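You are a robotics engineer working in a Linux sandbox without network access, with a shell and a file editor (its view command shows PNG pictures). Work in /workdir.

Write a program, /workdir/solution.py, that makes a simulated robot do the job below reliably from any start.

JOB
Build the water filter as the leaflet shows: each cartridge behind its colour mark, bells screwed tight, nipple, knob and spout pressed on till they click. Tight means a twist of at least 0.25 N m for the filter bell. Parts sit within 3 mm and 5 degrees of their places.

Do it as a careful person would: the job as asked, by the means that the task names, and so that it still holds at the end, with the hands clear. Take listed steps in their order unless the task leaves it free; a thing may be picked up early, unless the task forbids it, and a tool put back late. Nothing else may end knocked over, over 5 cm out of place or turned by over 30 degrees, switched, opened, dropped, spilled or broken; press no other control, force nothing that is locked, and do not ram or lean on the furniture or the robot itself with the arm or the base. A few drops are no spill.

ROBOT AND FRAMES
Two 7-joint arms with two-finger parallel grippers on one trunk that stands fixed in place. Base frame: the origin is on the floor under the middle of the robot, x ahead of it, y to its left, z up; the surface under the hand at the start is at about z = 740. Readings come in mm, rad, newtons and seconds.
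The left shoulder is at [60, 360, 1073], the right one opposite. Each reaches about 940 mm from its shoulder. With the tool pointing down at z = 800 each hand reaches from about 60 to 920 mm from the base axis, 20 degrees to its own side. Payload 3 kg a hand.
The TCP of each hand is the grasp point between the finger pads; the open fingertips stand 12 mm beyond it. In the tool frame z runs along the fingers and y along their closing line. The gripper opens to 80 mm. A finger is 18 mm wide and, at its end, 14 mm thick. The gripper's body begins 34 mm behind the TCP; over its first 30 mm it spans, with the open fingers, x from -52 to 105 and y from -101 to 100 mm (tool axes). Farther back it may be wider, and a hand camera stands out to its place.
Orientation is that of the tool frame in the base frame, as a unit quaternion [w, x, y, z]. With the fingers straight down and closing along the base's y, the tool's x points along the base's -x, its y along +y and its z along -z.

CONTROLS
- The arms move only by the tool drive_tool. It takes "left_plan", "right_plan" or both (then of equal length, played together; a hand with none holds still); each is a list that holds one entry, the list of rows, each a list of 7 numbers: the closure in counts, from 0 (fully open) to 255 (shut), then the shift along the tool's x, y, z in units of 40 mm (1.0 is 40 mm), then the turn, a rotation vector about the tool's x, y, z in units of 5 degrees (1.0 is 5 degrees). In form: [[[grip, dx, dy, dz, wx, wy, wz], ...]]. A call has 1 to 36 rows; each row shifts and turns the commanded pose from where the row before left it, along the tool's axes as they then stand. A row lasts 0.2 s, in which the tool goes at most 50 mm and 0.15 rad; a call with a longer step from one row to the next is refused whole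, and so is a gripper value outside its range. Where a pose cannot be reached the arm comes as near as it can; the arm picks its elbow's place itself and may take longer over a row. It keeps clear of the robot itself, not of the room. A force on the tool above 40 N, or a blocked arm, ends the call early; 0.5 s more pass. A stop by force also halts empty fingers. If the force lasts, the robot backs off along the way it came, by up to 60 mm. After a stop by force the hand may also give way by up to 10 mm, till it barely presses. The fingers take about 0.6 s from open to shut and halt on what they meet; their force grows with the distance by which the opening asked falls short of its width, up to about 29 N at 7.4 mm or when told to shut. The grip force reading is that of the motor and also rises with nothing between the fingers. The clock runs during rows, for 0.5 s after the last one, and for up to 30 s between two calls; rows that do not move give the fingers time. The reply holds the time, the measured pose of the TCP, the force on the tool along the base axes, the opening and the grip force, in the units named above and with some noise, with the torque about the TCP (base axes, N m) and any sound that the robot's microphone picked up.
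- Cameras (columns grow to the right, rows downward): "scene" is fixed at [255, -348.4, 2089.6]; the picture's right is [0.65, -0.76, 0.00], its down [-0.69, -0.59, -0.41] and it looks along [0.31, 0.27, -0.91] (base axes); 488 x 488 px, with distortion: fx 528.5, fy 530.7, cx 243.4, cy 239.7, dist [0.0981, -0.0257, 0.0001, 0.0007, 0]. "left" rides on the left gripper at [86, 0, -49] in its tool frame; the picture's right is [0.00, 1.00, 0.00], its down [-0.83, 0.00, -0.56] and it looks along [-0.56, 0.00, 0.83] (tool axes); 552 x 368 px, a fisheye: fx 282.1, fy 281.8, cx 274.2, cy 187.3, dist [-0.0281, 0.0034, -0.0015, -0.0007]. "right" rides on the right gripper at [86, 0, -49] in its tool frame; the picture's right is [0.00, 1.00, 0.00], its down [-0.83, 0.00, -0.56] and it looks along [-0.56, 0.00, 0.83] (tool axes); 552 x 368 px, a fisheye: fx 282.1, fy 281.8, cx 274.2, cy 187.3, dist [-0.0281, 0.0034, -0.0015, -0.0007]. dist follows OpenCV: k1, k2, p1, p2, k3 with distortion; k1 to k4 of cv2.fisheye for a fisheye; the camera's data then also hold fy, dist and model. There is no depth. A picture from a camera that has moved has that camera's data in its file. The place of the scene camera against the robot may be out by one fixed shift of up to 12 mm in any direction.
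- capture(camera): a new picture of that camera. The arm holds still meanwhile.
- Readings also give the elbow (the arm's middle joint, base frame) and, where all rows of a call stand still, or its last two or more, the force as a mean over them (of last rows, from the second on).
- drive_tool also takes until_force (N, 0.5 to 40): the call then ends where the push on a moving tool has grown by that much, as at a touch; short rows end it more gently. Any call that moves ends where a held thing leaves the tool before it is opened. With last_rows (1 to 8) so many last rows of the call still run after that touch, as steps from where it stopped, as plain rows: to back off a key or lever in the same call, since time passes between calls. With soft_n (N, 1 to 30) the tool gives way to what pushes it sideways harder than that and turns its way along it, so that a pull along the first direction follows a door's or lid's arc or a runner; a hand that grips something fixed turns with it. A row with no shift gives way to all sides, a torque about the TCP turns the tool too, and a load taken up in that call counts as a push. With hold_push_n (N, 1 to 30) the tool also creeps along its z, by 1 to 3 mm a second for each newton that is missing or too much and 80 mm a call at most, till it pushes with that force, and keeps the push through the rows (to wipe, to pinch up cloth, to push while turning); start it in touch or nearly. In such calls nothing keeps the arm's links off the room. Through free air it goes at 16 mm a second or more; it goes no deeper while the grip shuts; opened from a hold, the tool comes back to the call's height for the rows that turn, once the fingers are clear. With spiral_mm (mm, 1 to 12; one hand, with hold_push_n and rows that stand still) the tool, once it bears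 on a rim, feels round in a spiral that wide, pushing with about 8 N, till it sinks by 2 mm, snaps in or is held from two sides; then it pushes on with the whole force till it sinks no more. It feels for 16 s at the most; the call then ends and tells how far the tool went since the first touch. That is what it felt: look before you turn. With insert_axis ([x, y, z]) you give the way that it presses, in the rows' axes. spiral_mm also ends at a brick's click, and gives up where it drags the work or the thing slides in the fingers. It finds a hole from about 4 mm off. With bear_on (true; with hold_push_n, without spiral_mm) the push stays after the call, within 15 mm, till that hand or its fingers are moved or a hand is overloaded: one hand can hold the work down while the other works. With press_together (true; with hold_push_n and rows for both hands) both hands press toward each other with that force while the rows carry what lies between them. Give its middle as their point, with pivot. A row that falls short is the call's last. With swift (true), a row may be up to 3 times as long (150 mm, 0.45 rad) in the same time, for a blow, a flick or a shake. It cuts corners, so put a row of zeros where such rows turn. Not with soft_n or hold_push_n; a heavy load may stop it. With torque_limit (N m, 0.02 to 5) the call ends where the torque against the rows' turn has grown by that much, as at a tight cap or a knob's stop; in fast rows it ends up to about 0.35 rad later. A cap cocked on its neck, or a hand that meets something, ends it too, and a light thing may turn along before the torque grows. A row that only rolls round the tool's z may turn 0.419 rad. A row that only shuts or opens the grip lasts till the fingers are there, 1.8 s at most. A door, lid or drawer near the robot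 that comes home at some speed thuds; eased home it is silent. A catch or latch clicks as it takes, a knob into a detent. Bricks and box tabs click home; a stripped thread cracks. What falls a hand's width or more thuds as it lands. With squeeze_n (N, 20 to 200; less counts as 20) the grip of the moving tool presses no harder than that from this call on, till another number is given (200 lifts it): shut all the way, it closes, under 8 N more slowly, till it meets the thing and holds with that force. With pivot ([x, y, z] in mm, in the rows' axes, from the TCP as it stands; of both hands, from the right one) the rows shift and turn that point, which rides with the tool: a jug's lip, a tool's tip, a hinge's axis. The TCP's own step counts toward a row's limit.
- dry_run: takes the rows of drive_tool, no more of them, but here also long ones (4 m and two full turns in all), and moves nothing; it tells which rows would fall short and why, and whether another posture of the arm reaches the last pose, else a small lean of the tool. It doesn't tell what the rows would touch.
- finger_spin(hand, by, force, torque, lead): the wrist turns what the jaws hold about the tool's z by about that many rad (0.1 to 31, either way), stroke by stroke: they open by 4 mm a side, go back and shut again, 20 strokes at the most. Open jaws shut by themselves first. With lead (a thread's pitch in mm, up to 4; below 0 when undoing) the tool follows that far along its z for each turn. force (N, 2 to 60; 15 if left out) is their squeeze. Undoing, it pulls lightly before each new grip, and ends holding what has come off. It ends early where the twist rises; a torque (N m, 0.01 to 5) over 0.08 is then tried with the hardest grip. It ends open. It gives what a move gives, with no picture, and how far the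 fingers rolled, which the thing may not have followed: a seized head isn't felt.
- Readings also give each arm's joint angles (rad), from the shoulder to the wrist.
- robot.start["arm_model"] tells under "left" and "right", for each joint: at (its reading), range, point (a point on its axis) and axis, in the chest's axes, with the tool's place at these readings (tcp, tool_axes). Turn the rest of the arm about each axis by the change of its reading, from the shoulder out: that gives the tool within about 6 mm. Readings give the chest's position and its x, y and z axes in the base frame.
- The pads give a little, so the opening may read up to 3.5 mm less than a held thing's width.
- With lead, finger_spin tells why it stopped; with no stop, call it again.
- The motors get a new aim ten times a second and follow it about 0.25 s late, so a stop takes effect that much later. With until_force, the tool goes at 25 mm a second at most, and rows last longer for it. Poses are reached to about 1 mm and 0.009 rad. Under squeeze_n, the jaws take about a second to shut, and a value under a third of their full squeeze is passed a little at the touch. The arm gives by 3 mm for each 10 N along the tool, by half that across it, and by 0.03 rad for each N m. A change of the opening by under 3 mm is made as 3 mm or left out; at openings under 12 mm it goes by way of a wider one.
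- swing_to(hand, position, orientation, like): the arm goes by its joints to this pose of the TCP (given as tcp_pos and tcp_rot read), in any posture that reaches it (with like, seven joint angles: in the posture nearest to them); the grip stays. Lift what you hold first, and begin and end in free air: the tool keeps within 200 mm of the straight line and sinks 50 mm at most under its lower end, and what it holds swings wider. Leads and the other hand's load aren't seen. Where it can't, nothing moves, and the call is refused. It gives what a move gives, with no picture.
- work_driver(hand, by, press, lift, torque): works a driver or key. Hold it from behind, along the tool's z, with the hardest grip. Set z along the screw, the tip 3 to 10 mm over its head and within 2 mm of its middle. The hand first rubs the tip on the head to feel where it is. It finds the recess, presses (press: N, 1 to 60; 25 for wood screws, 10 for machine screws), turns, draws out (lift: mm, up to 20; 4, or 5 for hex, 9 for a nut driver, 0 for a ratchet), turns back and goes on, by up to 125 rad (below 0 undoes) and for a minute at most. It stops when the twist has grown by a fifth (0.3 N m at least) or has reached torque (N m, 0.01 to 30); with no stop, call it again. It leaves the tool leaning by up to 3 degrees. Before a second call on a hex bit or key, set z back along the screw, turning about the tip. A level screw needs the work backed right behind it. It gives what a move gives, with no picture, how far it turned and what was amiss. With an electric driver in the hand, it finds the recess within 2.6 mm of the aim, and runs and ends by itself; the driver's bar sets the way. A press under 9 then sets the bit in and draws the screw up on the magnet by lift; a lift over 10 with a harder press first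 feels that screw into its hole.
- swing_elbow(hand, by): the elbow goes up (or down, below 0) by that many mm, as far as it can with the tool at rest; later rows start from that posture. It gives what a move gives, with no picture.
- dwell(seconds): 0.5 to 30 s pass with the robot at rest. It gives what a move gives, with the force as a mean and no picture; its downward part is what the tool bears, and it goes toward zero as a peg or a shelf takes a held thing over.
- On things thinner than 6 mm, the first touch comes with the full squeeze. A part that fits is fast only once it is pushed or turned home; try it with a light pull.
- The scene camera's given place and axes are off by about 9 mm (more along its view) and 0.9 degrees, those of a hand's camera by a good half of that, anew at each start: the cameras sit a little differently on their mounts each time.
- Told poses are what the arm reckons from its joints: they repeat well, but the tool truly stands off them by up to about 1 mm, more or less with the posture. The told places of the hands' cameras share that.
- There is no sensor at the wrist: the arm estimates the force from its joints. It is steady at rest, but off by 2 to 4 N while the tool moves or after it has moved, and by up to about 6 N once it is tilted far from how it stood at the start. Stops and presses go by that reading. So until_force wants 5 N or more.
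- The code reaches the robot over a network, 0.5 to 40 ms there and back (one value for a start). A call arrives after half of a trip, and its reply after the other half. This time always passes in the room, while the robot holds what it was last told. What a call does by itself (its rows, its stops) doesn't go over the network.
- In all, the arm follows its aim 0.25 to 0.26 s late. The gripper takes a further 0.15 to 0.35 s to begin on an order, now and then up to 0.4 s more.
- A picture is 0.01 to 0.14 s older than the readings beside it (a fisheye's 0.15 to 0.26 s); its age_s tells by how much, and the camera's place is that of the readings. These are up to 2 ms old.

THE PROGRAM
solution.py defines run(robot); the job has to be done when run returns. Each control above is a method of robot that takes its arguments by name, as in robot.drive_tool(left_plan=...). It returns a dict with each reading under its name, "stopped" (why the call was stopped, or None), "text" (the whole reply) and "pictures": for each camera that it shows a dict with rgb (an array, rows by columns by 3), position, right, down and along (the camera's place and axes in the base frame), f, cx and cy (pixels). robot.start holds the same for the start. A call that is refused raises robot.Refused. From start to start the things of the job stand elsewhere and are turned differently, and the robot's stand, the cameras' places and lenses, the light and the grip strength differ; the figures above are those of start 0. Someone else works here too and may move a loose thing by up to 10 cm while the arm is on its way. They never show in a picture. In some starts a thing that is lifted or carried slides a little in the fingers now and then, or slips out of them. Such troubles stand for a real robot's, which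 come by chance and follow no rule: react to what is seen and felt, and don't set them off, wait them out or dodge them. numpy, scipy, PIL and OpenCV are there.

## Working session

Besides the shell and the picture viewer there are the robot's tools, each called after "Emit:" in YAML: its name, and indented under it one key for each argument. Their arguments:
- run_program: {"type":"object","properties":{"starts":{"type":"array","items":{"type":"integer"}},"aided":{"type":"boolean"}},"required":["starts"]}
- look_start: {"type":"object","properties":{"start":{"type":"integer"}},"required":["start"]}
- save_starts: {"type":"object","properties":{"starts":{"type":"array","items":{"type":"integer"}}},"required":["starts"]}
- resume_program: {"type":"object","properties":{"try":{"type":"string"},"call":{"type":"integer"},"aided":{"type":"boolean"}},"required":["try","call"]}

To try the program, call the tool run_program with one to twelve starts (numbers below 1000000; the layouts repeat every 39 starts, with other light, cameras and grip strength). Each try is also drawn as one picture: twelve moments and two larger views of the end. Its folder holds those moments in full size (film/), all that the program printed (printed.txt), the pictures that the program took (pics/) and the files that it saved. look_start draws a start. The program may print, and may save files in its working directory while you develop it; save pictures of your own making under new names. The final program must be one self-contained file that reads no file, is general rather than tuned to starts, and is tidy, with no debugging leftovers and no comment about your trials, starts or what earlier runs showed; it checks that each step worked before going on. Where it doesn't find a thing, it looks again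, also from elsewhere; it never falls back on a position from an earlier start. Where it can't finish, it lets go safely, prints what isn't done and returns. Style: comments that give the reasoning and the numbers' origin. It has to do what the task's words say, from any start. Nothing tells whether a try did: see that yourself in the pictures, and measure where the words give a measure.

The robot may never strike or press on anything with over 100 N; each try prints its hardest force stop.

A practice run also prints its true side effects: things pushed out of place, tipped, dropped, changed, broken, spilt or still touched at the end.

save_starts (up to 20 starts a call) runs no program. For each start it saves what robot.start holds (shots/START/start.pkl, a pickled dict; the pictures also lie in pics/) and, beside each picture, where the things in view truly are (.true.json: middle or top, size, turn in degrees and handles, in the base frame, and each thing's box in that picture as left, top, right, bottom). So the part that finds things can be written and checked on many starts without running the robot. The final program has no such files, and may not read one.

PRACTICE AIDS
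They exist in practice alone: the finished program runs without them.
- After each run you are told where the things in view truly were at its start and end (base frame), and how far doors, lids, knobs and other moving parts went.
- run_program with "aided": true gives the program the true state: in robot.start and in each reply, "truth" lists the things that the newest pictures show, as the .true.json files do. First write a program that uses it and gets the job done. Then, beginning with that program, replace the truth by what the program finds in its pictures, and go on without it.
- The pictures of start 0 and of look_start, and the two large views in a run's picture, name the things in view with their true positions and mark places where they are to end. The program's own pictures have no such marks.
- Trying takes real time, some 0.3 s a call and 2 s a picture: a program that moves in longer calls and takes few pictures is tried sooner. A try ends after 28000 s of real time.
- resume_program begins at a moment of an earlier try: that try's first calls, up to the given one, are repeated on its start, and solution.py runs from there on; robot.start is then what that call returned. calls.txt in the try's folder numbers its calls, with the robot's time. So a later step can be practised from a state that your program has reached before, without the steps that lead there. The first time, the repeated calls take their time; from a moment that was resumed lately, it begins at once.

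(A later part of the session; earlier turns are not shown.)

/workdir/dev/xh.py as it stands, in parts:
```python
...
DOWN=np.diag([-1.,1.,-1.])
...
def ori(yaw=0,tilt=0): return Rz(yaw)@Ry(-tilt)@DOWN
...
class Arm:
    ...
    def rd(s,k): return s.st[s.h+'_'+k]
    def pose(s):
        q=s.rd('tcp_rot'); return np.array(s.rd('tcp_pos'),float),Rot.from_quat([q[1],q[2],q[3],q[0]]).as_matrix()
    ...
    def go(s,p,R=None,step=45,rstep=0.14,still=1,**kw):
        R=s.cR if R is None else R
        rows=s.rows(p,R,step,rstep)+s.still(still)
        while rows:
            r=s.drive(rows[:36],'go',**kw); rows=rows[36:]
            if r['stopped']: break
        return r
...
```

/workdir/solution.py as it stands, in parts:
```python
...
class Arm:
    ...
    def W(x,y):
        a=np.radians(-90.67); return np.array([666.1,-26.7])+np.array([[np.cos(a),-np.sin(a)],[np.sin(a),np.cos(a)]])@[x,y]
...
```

```bash
cd /workdir; cat dev/xh.py > solution.py; cat >> solution.py <<'EOF'
SH={'left':np.array([60,360.]),'right':np.array([60,-360.])}
def run(robot):
    st=dict(robot.start); L=Arm(robot,'left',st); R=Arm(robot,'right',st)
    T={}
    def snap(A,n):
        A.snap(n)
        for t in A.truth or []: T[t['name']]=t
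    for A,s in((L,1),(R,-1)):
        A.go([560,s*230,1060],DOWN,still=2); snap(A,'survey_'+A.h)
    b=T['filter base']; c=np.array(b['centre'][:2]); a=np.radians(b['yaw']); M=np.array([[np.cos(a),-np.sin(a)],[np.sin(a),np.cos(a)]]); W=lambda x,y:c+M@[x,y-2]
    for A,s in((R,-1),(L,1)):
        O_=L if A is R else R
        O_.go([500,-s*380,1060],DOWN)
        d=c-SH[A.h]; rad=np.degrees(np.arctan2(d[1],d[0])); u=d/np.linalg.norm(d)
        for i,(back,z,yaw,tilt) in enumerate(((110,1020,rad*.5,0),(70,930,rad+65,0),(70,930,rad-65,0),(80,890,0,0),(60,860,rad*.5,22))):
            A.go([*(c-u*back),z],ori(yaw,tilt),still=2); snap(A,f'cal_{A.h}{i}')
        p=W(s*86.4,26); d=p-SH[A.h]; rad=np.degrees(np.arctan2(d[1],d[0])); D=np.linalg.norm(d)
        for Lw in (700,712):
            zs=(900,850) if A is L else (1020,890)
            for t in range(0,45):
                tr=np.radians(t)
                if all(np.hypot(D-88*np.cos(tr)-207*np.sin(tr),z+207*np.cos(tr)-88*np.sin(tr)-1073)<Lw for z in zs): break
            print('REACH',A.h,D,Lw,t)
            for z in zs:
                r=A.go([*p,z],ori(rad,t),still=3); print('   q',A.rd('joint angles'),A.rd('elbow'))
                if np.linalg.norm(A.pose()[0]-A.cp)>3: print(r['text'])
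        A.go([560,s*230,1060],DOWN)
EOF
```

```text
(no output)
```

Emit:
run_program:
  starts: [12,13,22,27,7,31]
  aided: true

```text
start 12: the program ran to its end; ended at 53 s after 36 calls; force stops 0; side effects: none; picture: runs/016_start12/film.png
truly, at the start (base frame, mm): filter base middle [737.0, -81.0, 769.0], turned -89.0 degrees; seal ring middle [635.0, 337.0, 754.0], turned -91.0 degrees; sediment cartridge middle [821.0, 244.0, 792.0], turned -91.0 degrees; seal ring middle [633.0, 249.0, 754.0], turned -91.0 degrees; carbon cartridge middle [819.0, 156.0, 792.0], turned -91.0 degrees; seal ring middle [631.0, 161.0, 754.0], turned -91.0 degrees; ceramic cartridge middle [823.0, 332.0, 792.0], turned -91.0 degrees; filter bell middle [796.0, -298.0, 804.0], turned -83.0 degrees; filter bell middle [808.0, -385.0, 804.0], turned -83.0 degrees; filter bell middle [819.0, -473.0, 804.0], turned -83.0 degrees; hose nipple middle [730.0, 176.0, 770.0], turned -91.0 degrees; swan spout middle [660.0, -457.0, 817.0], turned 7.0 degrees; tap knob middle [625.0, -339.0, 755.0], turned -83.0 degrees; aluminium tray middle [731.0, 246.0, 749.0], turned -91.0 degrees
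truly, at the end (base frame, mm): filter base middle [737.0, -81.0, 769.0], turned -89.0 degrees; seal ring middle [635.0, 337.0, 754.0], turned -91.0 degrees; sediment cartridge middle [821.0, 244.0, 792.0], turned -91.0 degrees; seal ring middle [633.0, 249.0, 754.0], turned -91.0 degrees; carbon cartridge middle [819.0, 156.0, 792.0], turned -91.0 degrees; seal ring middle [631.0, 161.0, 754.0], turned -91.0 degrees; ceramic cartridge middle [823.0, 332.0, 792.0], turned -91.0 degrees; filter bell middle [796.0, -298.0, 804.0], turned -83.0 degrees; filter bell middle [808.0, -385.0, 804.0], turned -83.0 degrees; filter bell middle [819.0, -473.0, 804.0], turned -83.0 degrees; hose nipple middle [730.0, 176.0, 770.0], turned -91.0 degrees; swan spout middle [660.0, -457.0, 817.0], turned 7.0 degrees; tap knob middle [625.0, -339.0, 755.0], turned -83.0 degrees; aluminium tray middle [731.0, 246.0, 749.0], turned -91.0 degrees; baking tray middle [723.0, -396.0, 749.0], turned -83.0 degrees
59.9   5.5 890. ] e[ 0.41 -0.31  0.  ][ 0.09 -0.06 -0.03] F[1.3, -2.3, -1.7] M[0.32, 0.07, 0.08] o80.0 g0.0 
   q [0.374, 0.953, 0.175, 1.1, -0.166, 1.012, 0.07] [337.9, -235.0, 1189.9]
REACH right 789.3655112120268 712 2
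22.7 r go p[ 759.5    5.6 1019.4] e[ 0.01 -0.21 -0.6 ][ 0.12 -0.09 -0.06] F[0.2, -2.8, -1.1] M[0.31, 0.05, -0.13] o80.0 g0.2 
   q [0.398, 0.925, 0.18, 0.801, -0.145, 1.384, 0.045] [331.9, -229.8, 1198.0]
24.4 r go p[760.    5.5 889.5] e[ 0.51 -0.31 -0.5 ][0.07 0.13 0.05] F[0.0, -1.6, -0.6] M[0.16, -0.03, 0.09] o80.0 g0.2 
   q [0.387, 1.005, 0.168, 0.99, -0.154, 1.122, 0.058] [342.1, -230.1, 1173.0]
26.8 r go p[ 559.9 -230.2 1060.2] e[-0.1 -0.2  0.2][ 0.11 -0.11 -0.23] F[-0.1, -0.9, 0.8] M[0.19, -0.03, -0.03] o80.0 g0.1 
28.3 r go p[ 499.7 -379.4 1059.6] e[-0.3  0.6 -0.4][ 0.11  0.   -0.11] F[0.4, -1.6, -1.5] M[0.24, 0.02, 0.01] o80.0 g0.0 
31.2 l go p[ 645.1  -21.3 1020.3] e[ 0.27 -0.34  0.3 ][ 0.11 -0.02  0.1 ] F[-0.3, 1.1, -0.8] M[0.05, 0.03, 0.04] o80.0 g0.0 
33.5 l go p[678.8 -42.7 929.6] e[ 0.45  0.09 -0.4 ][-0.03  0.11  0.13] F[-0.7, -0.3, -0.9] M[0.2, -0.11, 0.01] o80.0 g0.0 
37.9 l go p[678.7 -42.6 929.4] e[ 0.35  0.19 -0.6 ][-0.01 -0.16 -0.11] F[0.1, 0.4, -1.8] M[0.1, -0.13, 0.05] o80.0 g0.0 
41.4 l go p[670.3 -37.6 889.5] e[ 0.33 -0.27 -0.5 ][-0.11  0.    0.  ] F[0.3, 0.6, -0.5] M[0.07, 0.01, 0.08] o80.0 g0.1 
43.1 l go p[686.5 -48.9 859.2] e[-0.23 -0.65 -0.8 ][-0.07 -0.02  0.  ] F[-0.3, -0.2, 0.6] M[0.06, 0.12, -0.03] o80.0 g0.0 
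REACH left 878.1841788831662 700 33
45.1 l go p[ 762.7 -167.3  899.4] e[ 0.2  -0.33 -0.6 ][ 0.09  0.26 -0.1 ] F[-1.8, -0.4, -0.9] M[0.12, -0.17, 0.14] o80.0 g0.0 
   q [0.497, 1.11, 0.244, 0.991, -0.344, 0.497, 0.155] [330.0, 189.9, 1141.9]
46.6 l go p[ 762.  -167.2  849.9] e[-0.5  -0.23 -0.1 ][ 0.09  0.26 -0.1 ] F[-1.2, -0.2, -0.1] M[0.12, -0.07, 0.1] o80.0 g0.1 
   q [0.511, 1.208, 0.227, 0.937, -0.347, 0.449, 0.157] [333.2, 185.1, 1110.1]
REACH left 878.1841788831662 712 27
48.1 l go p[ 762.  -167.   899.4] e[-0.5  -0.03 -0.6 ][-0.06  0.18 -0.11] F[-1.7, -0.2, -0.5] M[0.23, -0.11, 0.09] o80.0 g0.1 
   q [0.517, 1.162, 0.257, 0.845, -0.309, 0.691, 0.112] [330.0, 183.0, 1125.0]
49.6 l go p[ 762.3 -167.   849.2] e[-0.2  -0.03 -0.8 ][-0.06  0.18 -0.11] F[-1.7, -0.7, -0.9] M[0.28, -0.12, 0.17] o80.0 g0.1 
   q [0.531, 1.271, 0.243, 0.773, -0.309, 0.651, 0.106] [331.0, 178.1, 1089.9]
52.6 l go p[ 559.4  229.6 1059.8] e[-0.6 -0.4 -0.2][ 0.   -0.23 -0.23] F[0.1, 1.1, 0.3] M[0.07, -0.01, 0.02] o80.0 g0.1

start 13: the program ran to its end; ended at 52 s after 36 calls; force stops 0; side effects: none; picture: runs/016_start13/film.png
truly, at the start (base frame, mm): filter base middle [761.0, 17.0, 769.0], turned -89.0 degrees; seal ring middle [673.0, 449.0, 754.0], turned -93.0 degrees; sediment cartridge middle [856.0, 350.0, 792.0], turned -93.0 degrees; seal ring middle [668.0, 361.0, 754.0], turned -93.0 degrees; carbon cartridge middle [851.0, 262.0, 792.0], turned -93.0 degrees; seal ring middle [663.0, 273.0, 754.0], turned -93.0 degrees; ceramic cartridge middle [861.0, 438.0, 792.0], turned -93.0 degrees; filter bell middle [843.0, -207.0, 804.0], turned -84.0 degrees; filter bell middle [852.0, -295.0, 804.0], turned -84.0 degrees; filter bell middle [861.0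, -382.0, 804.0], turned -84.0 degrees; hose nipple middle [762.0, 286.0, 770.0], turned -93.0 degrees; swan spout middle [703.0, -362.0, 817.0], turned 6.0 degrees; tap knob middle [671.0, -243.0, 755.0], turned -84.0 degrees; aluminium tray middle [766.0, 356.0, 749.0], turned -93.0 degrees; baking tray middle [768.0, -304.0, 749.0], turned -84.0 degrees
truly, at the end (base frame, mm): filter base middle [761.0, 17.0, 769.0], turned -89.0 degrees; seal ring middle [673.0, 449.0, 754.0], turned -93.0 degrees; sediment cartridge middle [856.0, 350.0, 792.0], turned -93.0 degrees; seal ring middle [668.0, 361.0, 754.0], turned -93.0 degrees; carbon cartridge middle [851.0, 262.0, 792.0], turned -93.0 degrees; seal ring middle [663.0, 273.0, 754.0], turned -93.0 degrees; ceramic cartridge middle [861.0, 438.0, 792.0], turned -93.0 degrees; filter bell middle [843.0, -207.0, 804.0], turned -84.0 degrees; filter bell middle [852.0, -295.0, 804.0], turned -84.0 degrees; filter bell middle [861.0, -382.0, 804.0], turned -84.0 degrees; hose nipple middle [762.0, 286.0, 770.0], turned -93.0 degrees; swan spout middle [703.0, -362.0, 817.0], turned 6.0 degrees; tap knob middle [671.0, -243.0, 755.0], turned -84.0 degrees; aluminium tray middle [766.0, 356.0, 749.0], turned -93.0 degrees; baking tray middle [768.0, -304.0, 749.0], turned -84.0 degrees
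.8 r go p[783.4 103.1 889.9] e[-0.09 -0.71 -0.1 ][ 0.07 -0.13 -0.07] F[-0.8, 1.7, 0.1] M[-0.2, -0.09, 0.0] o79.9 g0.1 
   q [0.459, 1.07, 0.185, 1.018, -0.236, 0.632, 0.105] [337.0, -206.0, 1154.0]
REACH right 859.3900587885604 712 21
22.5 r go p[ 783.  103. 1020.] e[-0.49 -0.81  0.  ][ 0.02 -0.12 -0.08] F[-1.4, 0.1, 0.7] M[-0.15, 0.06, 0.2] o79.9 g0.1 
   q [0.478, 0.998, 0.202, 0.778, -0.199, 1.009, 0.063] [327.0, -203.2, 1176.0]
24.2 r go p[783.  103.5 890.1] e[-0.49 -0.31  0.1 ][ 0.02 -0.12 -0.08] F[-1.3, 1.4, -0.5] M[-0.26, -0.05, 0.29] o79.9 g0.0 
   q [0.476, 1.117, 0.18, 0.897, -0.213, 0.773, 0.082] [336.9, -199.8, 1139.0]
26.9 r go p[ 559.2 -230.3 1059.6] e[-0.8 -0.3 -0.4][-0.11 -0.11 -0.11] F[-1.3, 1.0, 1.3] M[-0.08, -0.01, 0.29] o79.9 g0.0 
28.5 r go p[ 499.4 -379.6 1059.9] e[-0.6  0.4 -0.1][-0.11  0.   -0.11] F[-0.8, 0.3, 0.0] M[0.07, 0.16, 0.22] o79.9 g0.0 
31.0 l go p[ 662.5   64.9 1019.7] e[ 0.31 -0.45 -0.3 ][0.25 0.2  0.18] F[-0.4, -0.4, 0.9] M[-0.08, -0.2, 0.13] o79.9 g0.1 
33.3 l go p[698.   47.8 929.7] e[-0.12  0.03 -0.3 ][ 0.11  0.04 -0.14] F[-0.8, -0.3, 0.6] M[-0.12, -0.18, 0.17] o79.9 g0.0 
37.6 l go p[697.9  47.7 929.2] e[-0.22 -0.07 -0.8 ][ 0.24 -0.25 -0.14] F[0.9, -0.8, -0.2] M[-0.17, -0.07, 0.0] o79.9 g0.1 
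41.0 l go p[689.7  51.8 890.1] e[ 0.56 -0.36  0.1 ][0.   0.11 0.  ] F[-0.3, -0.1, 1.1] M[0.07, -0.27, -0.03] o79.9 g0.0 
42.7 l go p[707.9  42.9 860.2] e[ 0.79 -0.47  0.2 ][ 0.22  0.17 -0.02] F[1.1, -1.1, 0.5] M[-0.06, 0.05, 0.05] o79.9 g0.0 
REACH left 843.6954015025341 700 18
44.6 l go p[786.5 -69.5 900.2] e[-0.   -0.53  0.2 ][-0.19  0.03 -0.13] F[-0.3, -1.5, -0.4] M[-0.04, 0.09, 0.1] o79.9 g0.2 
   q [0.405, 1.054, 0.229, 0.974, -0.248, 0.819, 0.096] [341.9, 219.0, 1159.0]
46.1 l go p[786.6 -69.5 850.2] e[ 0.1  -0.53  0.2 ][-0.19  0.03 -0.13] F[-0.6, 0.7, 0.3] M[-0.23, -0.02, 0.14] o79.9 g0.1 
   q [0.414, 1.138, 0.215, 0.949, -0.253, 0.759, 0.098] [346.1, 215.0, 1132.1]
REACH left 843.6954015025341 712 14
47.7 l go p[786.1 -69.3 899.9] e[-0.4  -0.33 -0.1 ][ 0.08  0.16 -0.17] F[-0.6, 0.6, -0.3] M[-0.12, -0.2, 0.03] o79.9 g0.1 
   q [0.431, 1.127, 0.222, 0.808, -0.232, 0.981, 0.073] [342.9, 209.9, 1136.0]
49.2 l go p[786.2 -69.6 849.8] e[-0.3  -0.63 -0.2 ][ 0.08  0.16 -0.17] F[-0.5, 0.2, 1.2] M[-0.14, -0.01, 0.01] o79.9 g0.1 
   q [0.438, 1.211, 0.211, 0.785, -0.236, 0.922, 0.073] [346.0, 206.9, 1108.9]
52.1 l go p[ 560.4  229.3 1059.6] e[ 0.4 -0.7 -0.4][ 0.   -0.23 -0.23] F[-0.8, 0.7, 1.6] M[-0.16, -0.25, -0.06] o79.9 g0.1

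start 22: the program ran to its end; ended at 53 s after 36 calls; force stops 0; side effects: none; picture: runs/016_start22/film.png
truly, at the start (base frame, mm): filter base middle [691.0, -131.0, 769.0], turned -92.0 degrees; seal ring middle [654.0, 298.0, 754.0], turned -102.0 degrees; sediment cartridge middle [819.0, 172.0, 792.0], turned -102.0 degrees; seal ring middle [635.0, 212.0, 754.0], turned -102.0 degrees; carbon cartridge middle [800.0, 86.0, 792.0], turned -102.0 degrees; seal ring middle [617.0, 126.0, 754.0], turned -102.0 degrees; ceramic cartridge middle [837.0, 258.0, 792.0], turned -102.0 degrees; filter bell middle [825.0, -337.0, 804.0], turned -90.0 degrees; filter bell middle [825.0, -425.0, 804.0], turned -90.0 degrees; filter bell middle [825.0, -513.0, 804.0], turned -90.0 degrees; hose nipple middle [716.0, 123.0, 770.0], turned -102.0 degrees; swan spout middle [670.0, -477.0, 817.0], turned 0.0 degrees; tap knob middle [650.0, -355.0, 755.0], turned -90.0 degrees; aluminium tray middle [731.0, 191.0, 749.0], turned -102.0 degrees; baking tray middle [740.0, -425.0, 749.0], turned -90.0 degrees
truly, at the end (base frame, mm): filter base middle [691.0, -131.0, 769.0], turned -92.0 degrees; seal ring middle [654.0, 298.0, 754.0], turned -102.0 degrees; sediment cartridge middle [819.0, 172.0, 792.0], turned -102.0 degrees; seal ring middle [635.0, 212.0, 754.0], turned -102.0 degrees; carbon cartridge middle [800.0, 86.0, 792.0], turned -102.0 degrees; seal ring middle [617.0, 126.0, 754.0], turned -102.0 degrees; ceramic cartridge middle [837.0, 258.0, 792.0], turned -102.0 degrees; filter bell middle [825.0, -337.0, 804.0], turned -90.0 degrees; filter bell middle [825.0, -425.0, 804.0], turned -90.0 degrees; filter bell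 middle [825.0, -513.0, 804.0], turned -90.0 degrees; hose nipple middle [716.0, 123.0, 770.0], turned -102.0 degrees; swan spout middle [670.0, -477.0, 817.0], turned 0.0 degrees; tap knob middle [650.0, -355.0, 755.0], turned -90.0 degrees; aluminium tray middle [731.0, 191.0, 749.0], turned -102.0 degrees; baking tray middle [740.0, -425.0, 749.0], turned -90.0 degrees
.6 -45.5 890.3] e[-0.4  -0.01  0.3 ][ 0.14 -0.09  0.11] F[-0.3, -1.7, -2.6] M[0.14, -0.02, 0.07] o80.0 g0.1 
   q [0.284, 0.77, 0.213, 1.412, -0.176, 0.976, 0.089] [322.0, -265.2, 1244.1]
REACH right 729.3019387312705 712 0
22.8 r go p[ 717.6  -45.8 1019.7] e[-0.4  -0.31 -0.3 ][ 0.14 -0.09  0.11] F[0.3, 0.2, -2.1] M[0.05, -0.16, -0.09] o80.0 g0.0 
   q [0.281, 0.635, 0.23, 1.297, -0.143, 1.222, 0.07] [297.1, -272.0, 1280.0]
24.5 r go p[718.  -46.2 890.1] e[-0.   -0.71  0.1 ][ 0.14 -0.09  0.11] F[-0.2, 1.3, -1.4] M[-0.34, -0.1, 0.02] o80.0 g0.1 
   q [0.29, 0.768, 0.206, 1.414, -0.169, 0.974, 0.086] [321.0, -265.0, 1244.0]
26.6 r go p[ 559.4 -230.4 1060.2] e[-0.6 -0.4  0.2][ 0.   -0.11 -0.11] F[0.7, -1.1, -1.7] M[0.27, -0.07, -0.14] o80.0 g0.1 
28.3 r go p[ 499.4 -380.3 1059.7] e[-0.6 -0.3 -0.3][-0.11  0.    0.  ] F[-0.5, 0.0, -2.3] M[-0.09, -0.21, 0.06] o80.0 g0.2 
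31.6 l go p[ 603.6  -63.3 1020.7] e[-0.59  0.15  0.7 ][-0.24 -0.08 -0.17] F[0.6, -0.5, 0.6] M[-0.09, -0.02, -0.06] o80.0 g0.1 
33.7 l go p[635.4 -88.1 930.7] e[-0.35 -0.09  0.7 ][ 0.14 -0.08 -0.04] F[0.3, 0.8, -0.1] M[-0.13, -0.15, 0.1] o80.0 g0.1 
38.0 l go p[635.4 -88.6 930.6] e[-0.35 -0.59  0.6 ][-0.02 -0.16  0.06] F[0.1, -0.2, 1.4] M[-0.02, -0.05, -0.02] o80.0 g0.0 
41.6 l go p[628.3 -81.6 889.7] e[ 0.44  0.27 -0.3 ][-0.34 -0.11  0.  ] F[-0.1, -2.5, 0.9] M[0.11, -0.06, 0.01] o80.0 g0.0 
43.3 l go p[643.6 -94.5 860.3] e[-0.05 -0.35  0.3 ][-0.15  0.29  0.03] F[0.3, 2.4, -0.4] M[-0.21, -0.03, -0.09] o80.0 g0.1 
REACH left 871.4142563128385 700 29
45.2 l go p[ 711.9 -218.4  900.3] e[-0.07 -0.22  0.3 ][-0.09  0.16  0.01] F[0.6, 1.3, -0.1] M[-0.18, 0.07, -0.05] o80.0 g0.0 
   q [0.581, 1.096, 0.25, 0.983, -0.325, 0.585, 0.14] [313.9, 169.1, 1146.0]
46.7 l go p[ 712.  -218.6  850.1] e[ 0.03 -0.42  0.1 ][-0.09  0.16  0.01] F[-0.7, 0.7, 2.8] M[-0.16, 0.16, 0.02] o80.0 g0.2 
   q [0.593, 1.194, 0.234, 0.93, -0.328, 0.536, 0.14] [317.1, 163.0, 1114.2]
REACH left 871.4142563128385 712 24
48.2 l go p[ 712.1 -218.7  900.7] e[ 0.13 -0.52  0.7 ][-0.03 -0.07 -0.12] F[2.5, 2.1, 1.8] M[-0.13, 0.34, -0.14] o80.0 g0.1 
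   q [0.602, 1.157, 0.253, 0.831, -0.297, 0.757, 0.103] [312.9, 161.1, 1126.9]
49.7 l go p[ 712.1 -218.5  850.2] e[ 0.13 -0.32  0.2 ][-0.03 -0.07 -0.12] F[-0.6, 1.0, 1.1] M[-0.11, 0.06, 0.06] o80.0 g0.0 
   q [0.613, 1.253, 0.241, 0.78, -0.298, 0.709, 0.099] [315.0, 156.9, 1094.9]
52.9 l go p[ 560.5  230.2 1061.1] e[0.5 0.2 1.1][ 0.23 -0.11  0.11] F[1.1, 0.1, 0.4] M[-0.05, 0.18, 0.08] o80.0 g0.0

start 27: the program ran to its end; ended at 53 s after 36 calls; force stops 0; side effects: none; picture: runs/016_start27/film.png
truly, at the start (base frame, mm): filter base middle [722.0, 75.0, 769.0], turned -94.0 degrees; seal ring middle [662.0, 491.0, 754.0], turned -102.0 degrees; sediment cartridge middle [828.0, 365.0, 792.0], turned -102.0 degrees; seal ring middle [644.0, 404.0, 754.0], turned -102.0 degrees; carbon cartridge middle [810.0, 279.0, 792.0], turned -102.0 degrees; seal ring middle [626.0, 318.0, 754.0], turned -102.0 degrees; ceramic cartridge middle [846.0, 451.0, 792.0], turned -102.0 degrees; filter bell middle [808.0, -151.0, 804.0], turned -94.0 degrees; filter bell middle [802.0, -239.0, 804.0], turned -94.0 degrees; filter bell middle [795.0, -327.0, 804.0], turned -94.0 degrees; hose nipple middle [725.0, 316.0, 770.0], turned -102.0 degrees; swan spout middle [643.0, -280.0, 817.0], turned -4.0 degrees; tap knob middle [632.0, -157.0, 755.0], turned -94.0 degrees; baking tray middle [717.0, -233.0, 749.0], turned -94.0 degrees; aluminium tray middle [740.0, 384.0, 749.0], turned -102.0 degrees
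truly, at the end (base frame, mm): filter base middle [722.0, 75.0, 769.0], turned -94.0 degrees; seal ring middle [662.0, 491.0, 754.0], turned -102.0 degrees; sediment cartridge middle [828.0, 365.0, 792.0], turned -102.0 degrees; seal ring middle [644.0, 404.0, 754.0], turned -102.0 degrees; carbon cartridge middle [810.0, 279.0, 792.0], turned -102.0 degrees; seal ring middle [626.0, 318.0, 754.0], turned -102.0 degrees; ceramic cartridge middle [846.0, 451.0, 792.0], turned -102.0 degrees; filter bell middle [808.0, -151.0, 804.0], turned -94.0 degrees; filter bell middle [802.0, -239.0, 804.0], turned -94.0 degrees; filter bell middle [795.0, -327.0, 804.0], turned -94.0 degrees; hose nipple middle [725.0, 316.0, 770.0], turned -102.0 degrees; swan spout middle [643.0, -280.0, 817.0], turned -4.0 degrees; tap knob middle [632.0, -157.0, 755.0], turned -94.0 degrees; aluminium tray middle [740.0, 384.0, 749.0], turned -102.0 degrees; baking tray middle [717.0, -233.0, 749.0], turned -94.0 degrees
8 889. ] e[ 0.43 -0.72 -1.  ][ 0.    0.19 -0.19] F[1.4, 0.8, -1.5] M[-0.16, 0.18, -0.07] o79.9 g0.1 
   q [0.515, 1.094, 0.218, 0.991, -0.281, 0.609, 0.124] [327.8, -188.2, 1146.1]
REACH right 865.2841318168878 712 23
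23.3 r go p[ 752.6  158.7 1019.6] e[ 0.63 -0.82 -0.4 ][-0.14  0.1  -0.15] F[0.8, 0.8, -1.9] M[-0.22, 0.09, 0.12] o79.9 g0.1 
   q [0.538, 1.016, 0.239, 0.766, -0.239, 0.976, 0.077] [317.0, -184.0, 1171.0]
25.0 r go p[752.8 158.6 889.5] e[ 0.83 -0.92 -0.5 ][-0.14  0.1  -0.15] F[-0.7, 1.0, -0.5] M[-0.26, -0.01, -0.04] o79.9 g0.1 
   q [0.534, 1.14, 0.211, 0.874, -0.255, 0.745, 0.098] [327.0, -182.1, 1132.1]
27.9 r go p[ 559.3 -230.4 1059.8] e[-0.7 -0.4 -0.2][-0.11 -0.23 -0.11] F[1.1, 2.5, -0.2] M[-0.42, 0.05, 0.03] o79.9 g0.0 
29.6 r go p[ 499.  -379.8 1059.9] e[-1.   0.2 -0.1][-0.11 -0.11  0.  ] F[1.8, 1.5, -0.1] M[-0.43, 0.16, 0.04] o79.9 g0.1 
31.9 l go p[ 621.4  117.6 1019.9] e[ 0.43 -0.9  -0.1 ][ 0.02  0.23 -0.06] F[-2.6, -0.1, 0.1] M[-0.04, -0.28, 0.03] o79.9 g0.1 
34.3 l go p[657.5 102.5 929.4] e[-0.21 -0.18 -0.6 ][ 0.21  0.08 -0.02] F[-2.0, -0.5, 1.0] M[-0.09, -0.15, -0.01] o79.9 g0.0 
38.6 l go p[657.3 102.5 930.2] e[-0.41 -0.18  0.2 ][ 0.16  0.   -0.09] F[-1.3, -0.8, -0.2] M[-0.01, -0.14, -0.01] o79.9 g0.0 
41.9 l go p[648.7 106.4 890.4] e[ 0.18 -0.23  0.4 ][ 0.11 -0.11  0.11] F[-0.4, -1.7, -0.2] M[0.07, -0.06, -0.04] o79.9 g0.1 
43.6 l go p[666.6  98.6 860.5] e[-0.29 -0.13  0.5 ][-0.09 -0.    0.06] F[-1.2, -1.7, 0.0] M[-0.01, -0.07, -0.01] o79.9 g0.1 
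REACH left 775.4425600998283 700 0
45.6 l go p[739.9 -12.9 900. ] e[-0.01 -0.04  0.  ][-0.11  0.03  0.03] F[-2.8, -1.4, -0.9] M[0.05, -0.26, 0.04] o79.9 g0.0 
   q [0.367, 0.955, 0.229, 1.058, -0.202, 1.15, 0.084] [336.9, 234.1, 1189.9]
47.1 l go p[739.7 -12.8 850.1] e[-0.21  0.06  0.1 ][-0.14 -0.08  0.03] F[-2.5, -1.4, 0.5] M[0.08, -0.34, 0.03] o79.9 g0.0 
   q [0.37, 1.021, 0.218, 1.066, -0.209, 1.073, 0.087] [344.1, 229.7, 1169.0]
REACH left 775.4425600998283 712 0
48.7 l go p[740.2 -13.2 900.4] e[ 0.29 -0.34  0.4 ][-0.14 -0.08  0.03] F[-4.1, -0.9, 0.4] M[-0.02, -0.3, 0.07] o79.9 g0.0 
   q [0.368, 0.955, 0.225, 1.056, -0.199, 1.148, 0.082] [336.9, 233.1, 1190.0]
50.2 l go p[739.6 -12.7 850.1] e[-0.31  0.16  0.1 ][-0.14 -0.08  0.03] F[-1.1, 0.5, -1.1] M[-0.08, -0.02, 0.06] o79.9 g0.0 
   q [0.374, 1.021, 0.215, 1.068, -0.206, 1.072, 0.086] [344.0, 230.1, 1170.1]
52.7 l go p[ 560.2  229.7 1060.1] e[ 0.2 -0.3  0.1][ 0.11  0.11 -0.11] F[-1.8, -2.4, 1.1] M[0.2, -0.13, -0.03] o79.9 g0.2

start 7: the program ran to its end; ended at 54 s after 36 calls; force stops 0; side effects: none; picture: runs/016_start7/film.png
truly, at the start (base frame, mm): filter base middle [710.0, 30.0, 769.0], turned -90.0 degrees; seal ring middle [662.0, 441.0, 754.0], turned -102.0 degrees; sediment cartridge middle [828.0, 315.0, 792.0], turned -102.0 degrees; seal ring middle [644.0, 354.0, 754.0], turned -102.0 degrees; carbon cartridge middle [810.0, 229.0, 792.0], turned -102.0 degrees; seal ring middle [626.0, 268.0, 754.0], turned -102.0 degrees; ceramic cartridge middle [846.0, 401.0, 792.0], turned -102.0 degrees; filter bell middle [795.0, -186.0, 804.0], turned -87.0 degrees; filter bell middle [799.0, -274.0, 804.0], turned -87.0 degrees; filter bell middle [804.0, -362.0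, 804.0], turned -87.0 degrees; hose nipple middle [725.0, 266.0, 770.0], turned -102.0 degrees; swan spout middle [647.0, -333.0, 817.0], turned 3.0 degrees; tap knob middle [621.0, -213.0, 755.0], turned -87.0 degrees; aluminium tray middle [740.0, 334.0, 749.0], turned -102.0 degrees
truly, at the end (base frame, mm): filter base middle [710.0, 30.0, 769.0], turned -90.0 degrees; seal ring middle [662.0, 441.0, 754.0], turned -102.0 degrees; sediment cartridge middle [828.0, 315.0, 792.0], turned -102.0 degrees; seal ring middle [644.0, 354.0, 754.0], turned -102.0 degrees; carbon cartridge middle [810.0, 229.0, 792.0], turned -102.0 degrees; seal ring middle [626.0, 268.0, 754.0], turned -102.0 degrees; ceramic cartridge middle [846.0, 401.0, 792.0], turned -102.0 degrees; filter bell middle [795.0, -186.0, 804.0], turned -87.0 degrees; filter bell middle [799.0, -274.0, 804.0], turned -87.0 degrees; filter bell middle [804.0, -362.0, 804.0], turned -87.0 degrees; hose nipple middle [725.0, 266.0, 770.0], turned -102.0 degrees; swan spout middle [647.0, -333.0, 817.0], turned 3.0 degrees; tap knob middle [621.0, -213.0, 755.0], turned -87.0 degrees; aluminium tray middle [740.0, 334.0, 749.0], turned -102.0 degrees; baking tray middle [715.0, -278.0, 749.0], turned -87.0 degrees
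325.9, -225.0, 1204.9]
22.9 r go p[733.2 116.6 890.4] e[-0.8  0.2  0.4][ 0.17 -0.02  0.1 ] F[-2.1, -0.6, 1.7] M[0.07, -0.22, 0.08] o80.0 g0.1 
   q [0.305, 1.066, 0.531, 1.056, -0.572, 0.881, 0.23] [344.1, -227.1, 1163.1]
REACH right 825.36837836205 712 12
24.6 r go p[ 733.6  116.3 1020.3] e[-0.4 -0.1  0.3][ 0.2  -0.1  -0.01] F[-0.3, 0.1, 0.6] M[0.01, -0.07, 0.07] o80.0 g0.0 
   q [0.365, 0.995, 0.55, 0.813, -0.489, 1.216, 0.152] [328.1, -210.9, 1185.9]
26.3 r go p[733.2 116.7 890.4] e[-0.8  0.3  0.4][ 0.2  -0.1  -0.01] F[0.0, -0.6, 1.2] M[0.1, 0.01, 0.05] o80.0 g0.1 
   q [0.349, 1.093, 0.494, 0.969, -0.515, 0.969, 0.19] [342.0, -216.0, 1154.0]
29.0 r go p[ 559.6 -230.4 1060.4] e[-0.4 -0.4  0.4][ 0.11 -0.23  0.11] F[0.2, 1.5, -0.3] M[-0.02, 0.07, -0.02] o80.0 g0.2 
30.7 r go p[ 499.8 -379.9 1060. ] e[-0.2  0.1  0. ][ 0.   -0.11  0.11] F[-0.7, 1.1, 1.2] M[-0.07, -0.07, -0.07] o80.0 g0.0 
33.2 l go p[ 611.7   78.9 1019.6] e[-0.22 -0.9  -0.4 ][-0.03 -0.23 -0.1 ] F[-1.5, -0.2, 0.9] M[0.13, 0.19, -0.1] o80.0 g0.1 
35.5 l go p[647.   61.6 930.1] e[-0.58 -0.09  0.1 ][-0.04  0.11 -0.16] F[-0.1, -1.4, 1.9] M[0.02, 0.05, 0.01] o80.0 g0.1 
39.9 l go p[647.2  61.6 930. ] e[-0.38 -0.09  0.  ][ 0.16 -0.   -0.03] F[-0.4, 0.7, 1.6] M[-0.05, 0.15, 0.02] o80.0 g0.0 
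43.2 l go p[638.6  65.5 890. ] e[-0.07 -0.72  0.  ][ 0.    0.   -0.11] F[0.7, 0.0, -0.2] M[-0.01, 0.29, 0.11] o80.0 g0.2 
44.9 l go p[656.1  56.8 860. ] e[-0.4  -0.36  0.  ][-0.02  0.06 -0.23] F[-1.1, -1.6, -0.7] M[0.29, 0.08, 0.09] o80.0 g0.1 
REACH left 792.2530908743745 700 2
46.9 l go p[733.5 -56.4 900.5] e[-0.5  0.   0.5][-0.08  0.24  0.02] F[-0.2, -1.0, -1.9] M[0.15, 0.11, -0.01] o80.0 g0.0 
   q [0.417, 1.016, 0.251, 0.956, -0.229, 1.159, 0.084] [336.0, 215.0, 1171.0]
48.5 l go p[733.5 -57.5 850.3] e[-0.5 -1.1  0.3][-0.08  0.24  0.02] F[-1.0, 0.6, -1.0] M[-0.07, 0.05, 0.04] o80.0 g0.1 
   q [0.424, 1.087, 0.239, 0.955, -0.234, 1.089, 0.087] [341.1, 211.9, 1148.9]
REACH left 792.2530908743745 712 0
50.0 l go p[733.4 -57.  900.3] e[-0.6 -0.6  0.3][-0.17 -0.19  0.02] F[0.1, 0.1, 0.1] M[0.0, 0.01, -0.06] o80.0 g0.0 
   q [0.435, 1.056, 0.243, 0.874, -0.222, 1.229, 0.077] [337.1, 210.0, 1159.2]
51.5 l go p[733.8 -57.  850.4] e[-0.2 -0.6  0.4][-0.17 -0.19  0.02] F[-0.7, 0.3, 0.7] M[0.12, 0.03, -0.02] o80.0 g0.1 
   q [0.438, 1.126, 0.232, 0.876, -0.225, 1.157, 0.079] [341.8, 207.2, 1137.1]
54.0 l go p[ 560.4  230.  1059.8] e[ 0.4  0.  -0.2][ 0.   -0.23  0.  ] F[0.6, -0.3, 2.1] M[0.01, 0.12, -0.03] o80.0 g0.1

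start 31: the program ran to its end; ended at 52 s after 36 calls; force stops 0; side effects: none; picture: runs/016_start31/film.png
truly, at the start (base frame, mm): filter base middle [641.0, 70.0, 769.0], turned -90.0 degrees; seal ring middle [564.0, 497.0, 754.0], turned -88.0 degrees; sediment cartridge middle [756.0, 417.0, 792.0], turned -88.0 degrees; seal ring middle [568.0, 409.0, 754.0], turned -88.0 degrees; carbon cartridge middle [759.0, 329.0, 792.0], turned -88.0 degrees; seal ring middle [571.0, 321.0, 754.0], turned -88.0 degrees; ceramic cartridge middle [752.0, 505.0, 792.0], turned -88.0 degrees; filter bell middle [753.0, -162.0, 804.0], turned -94.0 degrees; filter bell middle [747.0, -250.0, 804.0], turned -94.0 degrees; filter bell middle [741.0, -338.0, 804.0], turned -94.0 degrees; hose nipple middle [668.0, 343.0, 770.0], turned -88.0 degrees; swan spout middle [589.0, -291.0, 817.0], turned -4.0 degrees; tap knob middle [577.0, -168.0, 755.0], turned -94.0 degrees; aluminium tray middle [666.0, 413.0, 749.0], turned -88.0 degrees; baking tray middle [662.0, -244.0, 749.0], turned -94.0 degrees
truly, at the end (base frame, mm): filter base middle [641.0, 70.0, 769.0], turned -90.0 degrees; seal ring middle [564.0, 497.0, 754.0], turned -88.0 degrees; sediment cartridge middle [756.0, 417.0, 792.0], turned -88.0 degrees; seal ring middle [568.0, 409.0, 754.0], turned -88.0 degrees; carbon cartridge middle [759.0, 329.0, 792.0], turned -88.0 degrees; seal ring middle [571.0, 321.0, 754.0], turned -88.0 degrees; ceramic cartridge middle [752.0, 505.0, 792.0], turned -88.0 degrees; filter bell middle [753.0, -162.0, 804.0], turned -94.0 degrees; filter bell middle [747.0, -250.0, 804.0], turned -94.0 degrees; filter bell middle [741.0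, -338.0, 804.0], turned -94.0 degrees; hose nipple middle [668.0, 343.0, 770.0], turned -88.0 degrees; swan spout middle [589.0, -291.0, 817.0], turned -4.0 degrees; tap knob middle [577.0, -168.0, 755.0], turned -94.0 degrees; aluminium tray middle [666.0, 413.0, 749.0], turned -88.0 degrees; baking tray middle [662.0, -244.0, 749.0], turned -94.0 degrees
187.0, 1222.0]
21.4 r go p[664.5 156.  890.1] e[-0.5 -0.4  0.1][ 0.13 -0.04 -0.16] F[-0.7, -0.3, -1.3] M[-0.15, -0.16, 0.09] o80.0 g0.0 
   q [0.562, 0.958, 0.234, 1.112, -0.227, 0.97, 0.099] [307.8, -181.9, 1189.0]
REACH right 795.4206182894683 712 4
23.1 r go p[ 664.7  155.7 1019.9] e[-0.3 -0.7 -0.1][-0.04  0.08 -0.09] F[-0.4, -0.2, -0.3] M[-0.09, -0.16, -0.06] o80.0 g0.0 
   q [0.593, 0.927, 0.241, 0.813, -0.199, 1.351, 0.065] [298.1, -175.9, 1199.1]
24.8 r go p[665.6 155.9 890.1] e[ 0.6 -0.5  0.1][-0.04  0.08 -0.09] F[-0.6, -0.9, -1.4] M[0.11, -0.34, 0.05] o80.0 g0.1 
   q [0.579, 1.009, 0.223, 1.002, -0.213, 1.084, 0.082] [310.0, -174.9, 1173.1]
27.6 r go p[ 559.  -230.5 1060. ] e[-1.  -0.5  0. ][ 0.34  0.   -0.11] F[-0.8, -0.9, -1.4] M[-0.17, -0.2, 0.11] o80.0 g0.1 
29.1 r go p[ 499.5 -380.4 1059.4] e[-0.5 -0.4 -0.6][0.34 0.   0.  ] F[-0.9, 1.2, -0.9] M[-0.15, -0.06, -0.02] o80.0 g0.0 
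31.2 l go p[ 542.4  118.6 1019.6] e[-0.18 -0.53 -0.4 ][0.   0.   0.16] F[0.2, 0.1, -1.5] M[-0.05, -0.08, -0.03] o80.0 g0.1 
33.5 l go p[578.2 100.6 929.4] e[-0.17 -0.66 -0.6 ][-0.04  0.11  0.17] F[-0.1, -0.3, -0.8] M[0.13, -0.01, -0.15] o80.0 g0.1 
37.8 l go p[578.6 101.1 929.6] e[ 0.23 -0.16 -0.4 ][ 0.16 -0.   -0.26] F[0.4, -0.5, -1.8] M[0.06, -0.1, -0.09] o80.0 g0.1 
41.1 l go p[569.1 105.6 890.2] e[-0.32 -0.13  0.2 ][-0.23  0.11 -0.34] F[0.9, -0.8, -2.0] M[0.19, 0.02, -0.05] o80.0 g0.0 
42.9 l go p[587.3  96.3 860.2] e[-0.02 -0.5   0.2 ][-0.11 -0.15 -0.09] F[0.7, -1.4, -1.1] M[0.17, 0.03, 0.03] o80.0 g0.1 
REACH left 712.5320764709473 700 0
44.8 l go p[664.6 -16.5 900.3] e[-0.4 -0.1  0.3][ 0.22 -0.06 -0.16] F[0.5, -0.1, -0.8] M[0.09, 0.02, -0.12] o80.0 g0.0 
   q [0.295, 0.717, 0.332, 1.501, -0.269, 0.967, 0.147] [307.0, 256.9, 1259.9]
46.3 l go p[665.2 -16.7 850.7] e[ 0.2 -0.3  0.7][ 0.19 -0.17 -0.02] F[0.3, 0.0, -1.5] M[0.09, 0.0, -0.1] o80.0 g0.2 
   q [0.311, 0.796, 0.309, 1.501, -0.29, 0.89, 0.157] [320.0, 250.1, 1237.7]
REACH left 712.5320764709473 712 0
47.8 l go p[665.3 -17.1 900.3] e[ 0.3 -0.7  0.3][ 0.19 -0.17 -0.02] F[0.9, -1.0, -1.0] M[0.17, 0.01, -0.22] o80.0 g0.1 
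   q [0.3, 0.719, 0.326, 1.497, -0.264, 0.967, 0.145] [307.2, 256.0, 1259.0]
49.3 l go p[665.  -16.7 850.2] e[ 0.  -0.3  0.2][ 0.19 -0.17 -0.02] F[0.3, -0.5, -0.2] M[0.07, 0.03, 0.0] o80.0 g0.1 
   q [0.29, 0.801, 0.335, 1.501, -0.312, 0.892, 0.171] [321.8, 254.0, 1236.9]
51.6 l go p[ 559.4  229.6 1060.4] e[-0.6 -0.4  0.4][-0.11 -0.34 -0.11] F[0.9, 0.0, 0.0] M[0.15, -0.02, -0.09] o80.0 g0.1
```

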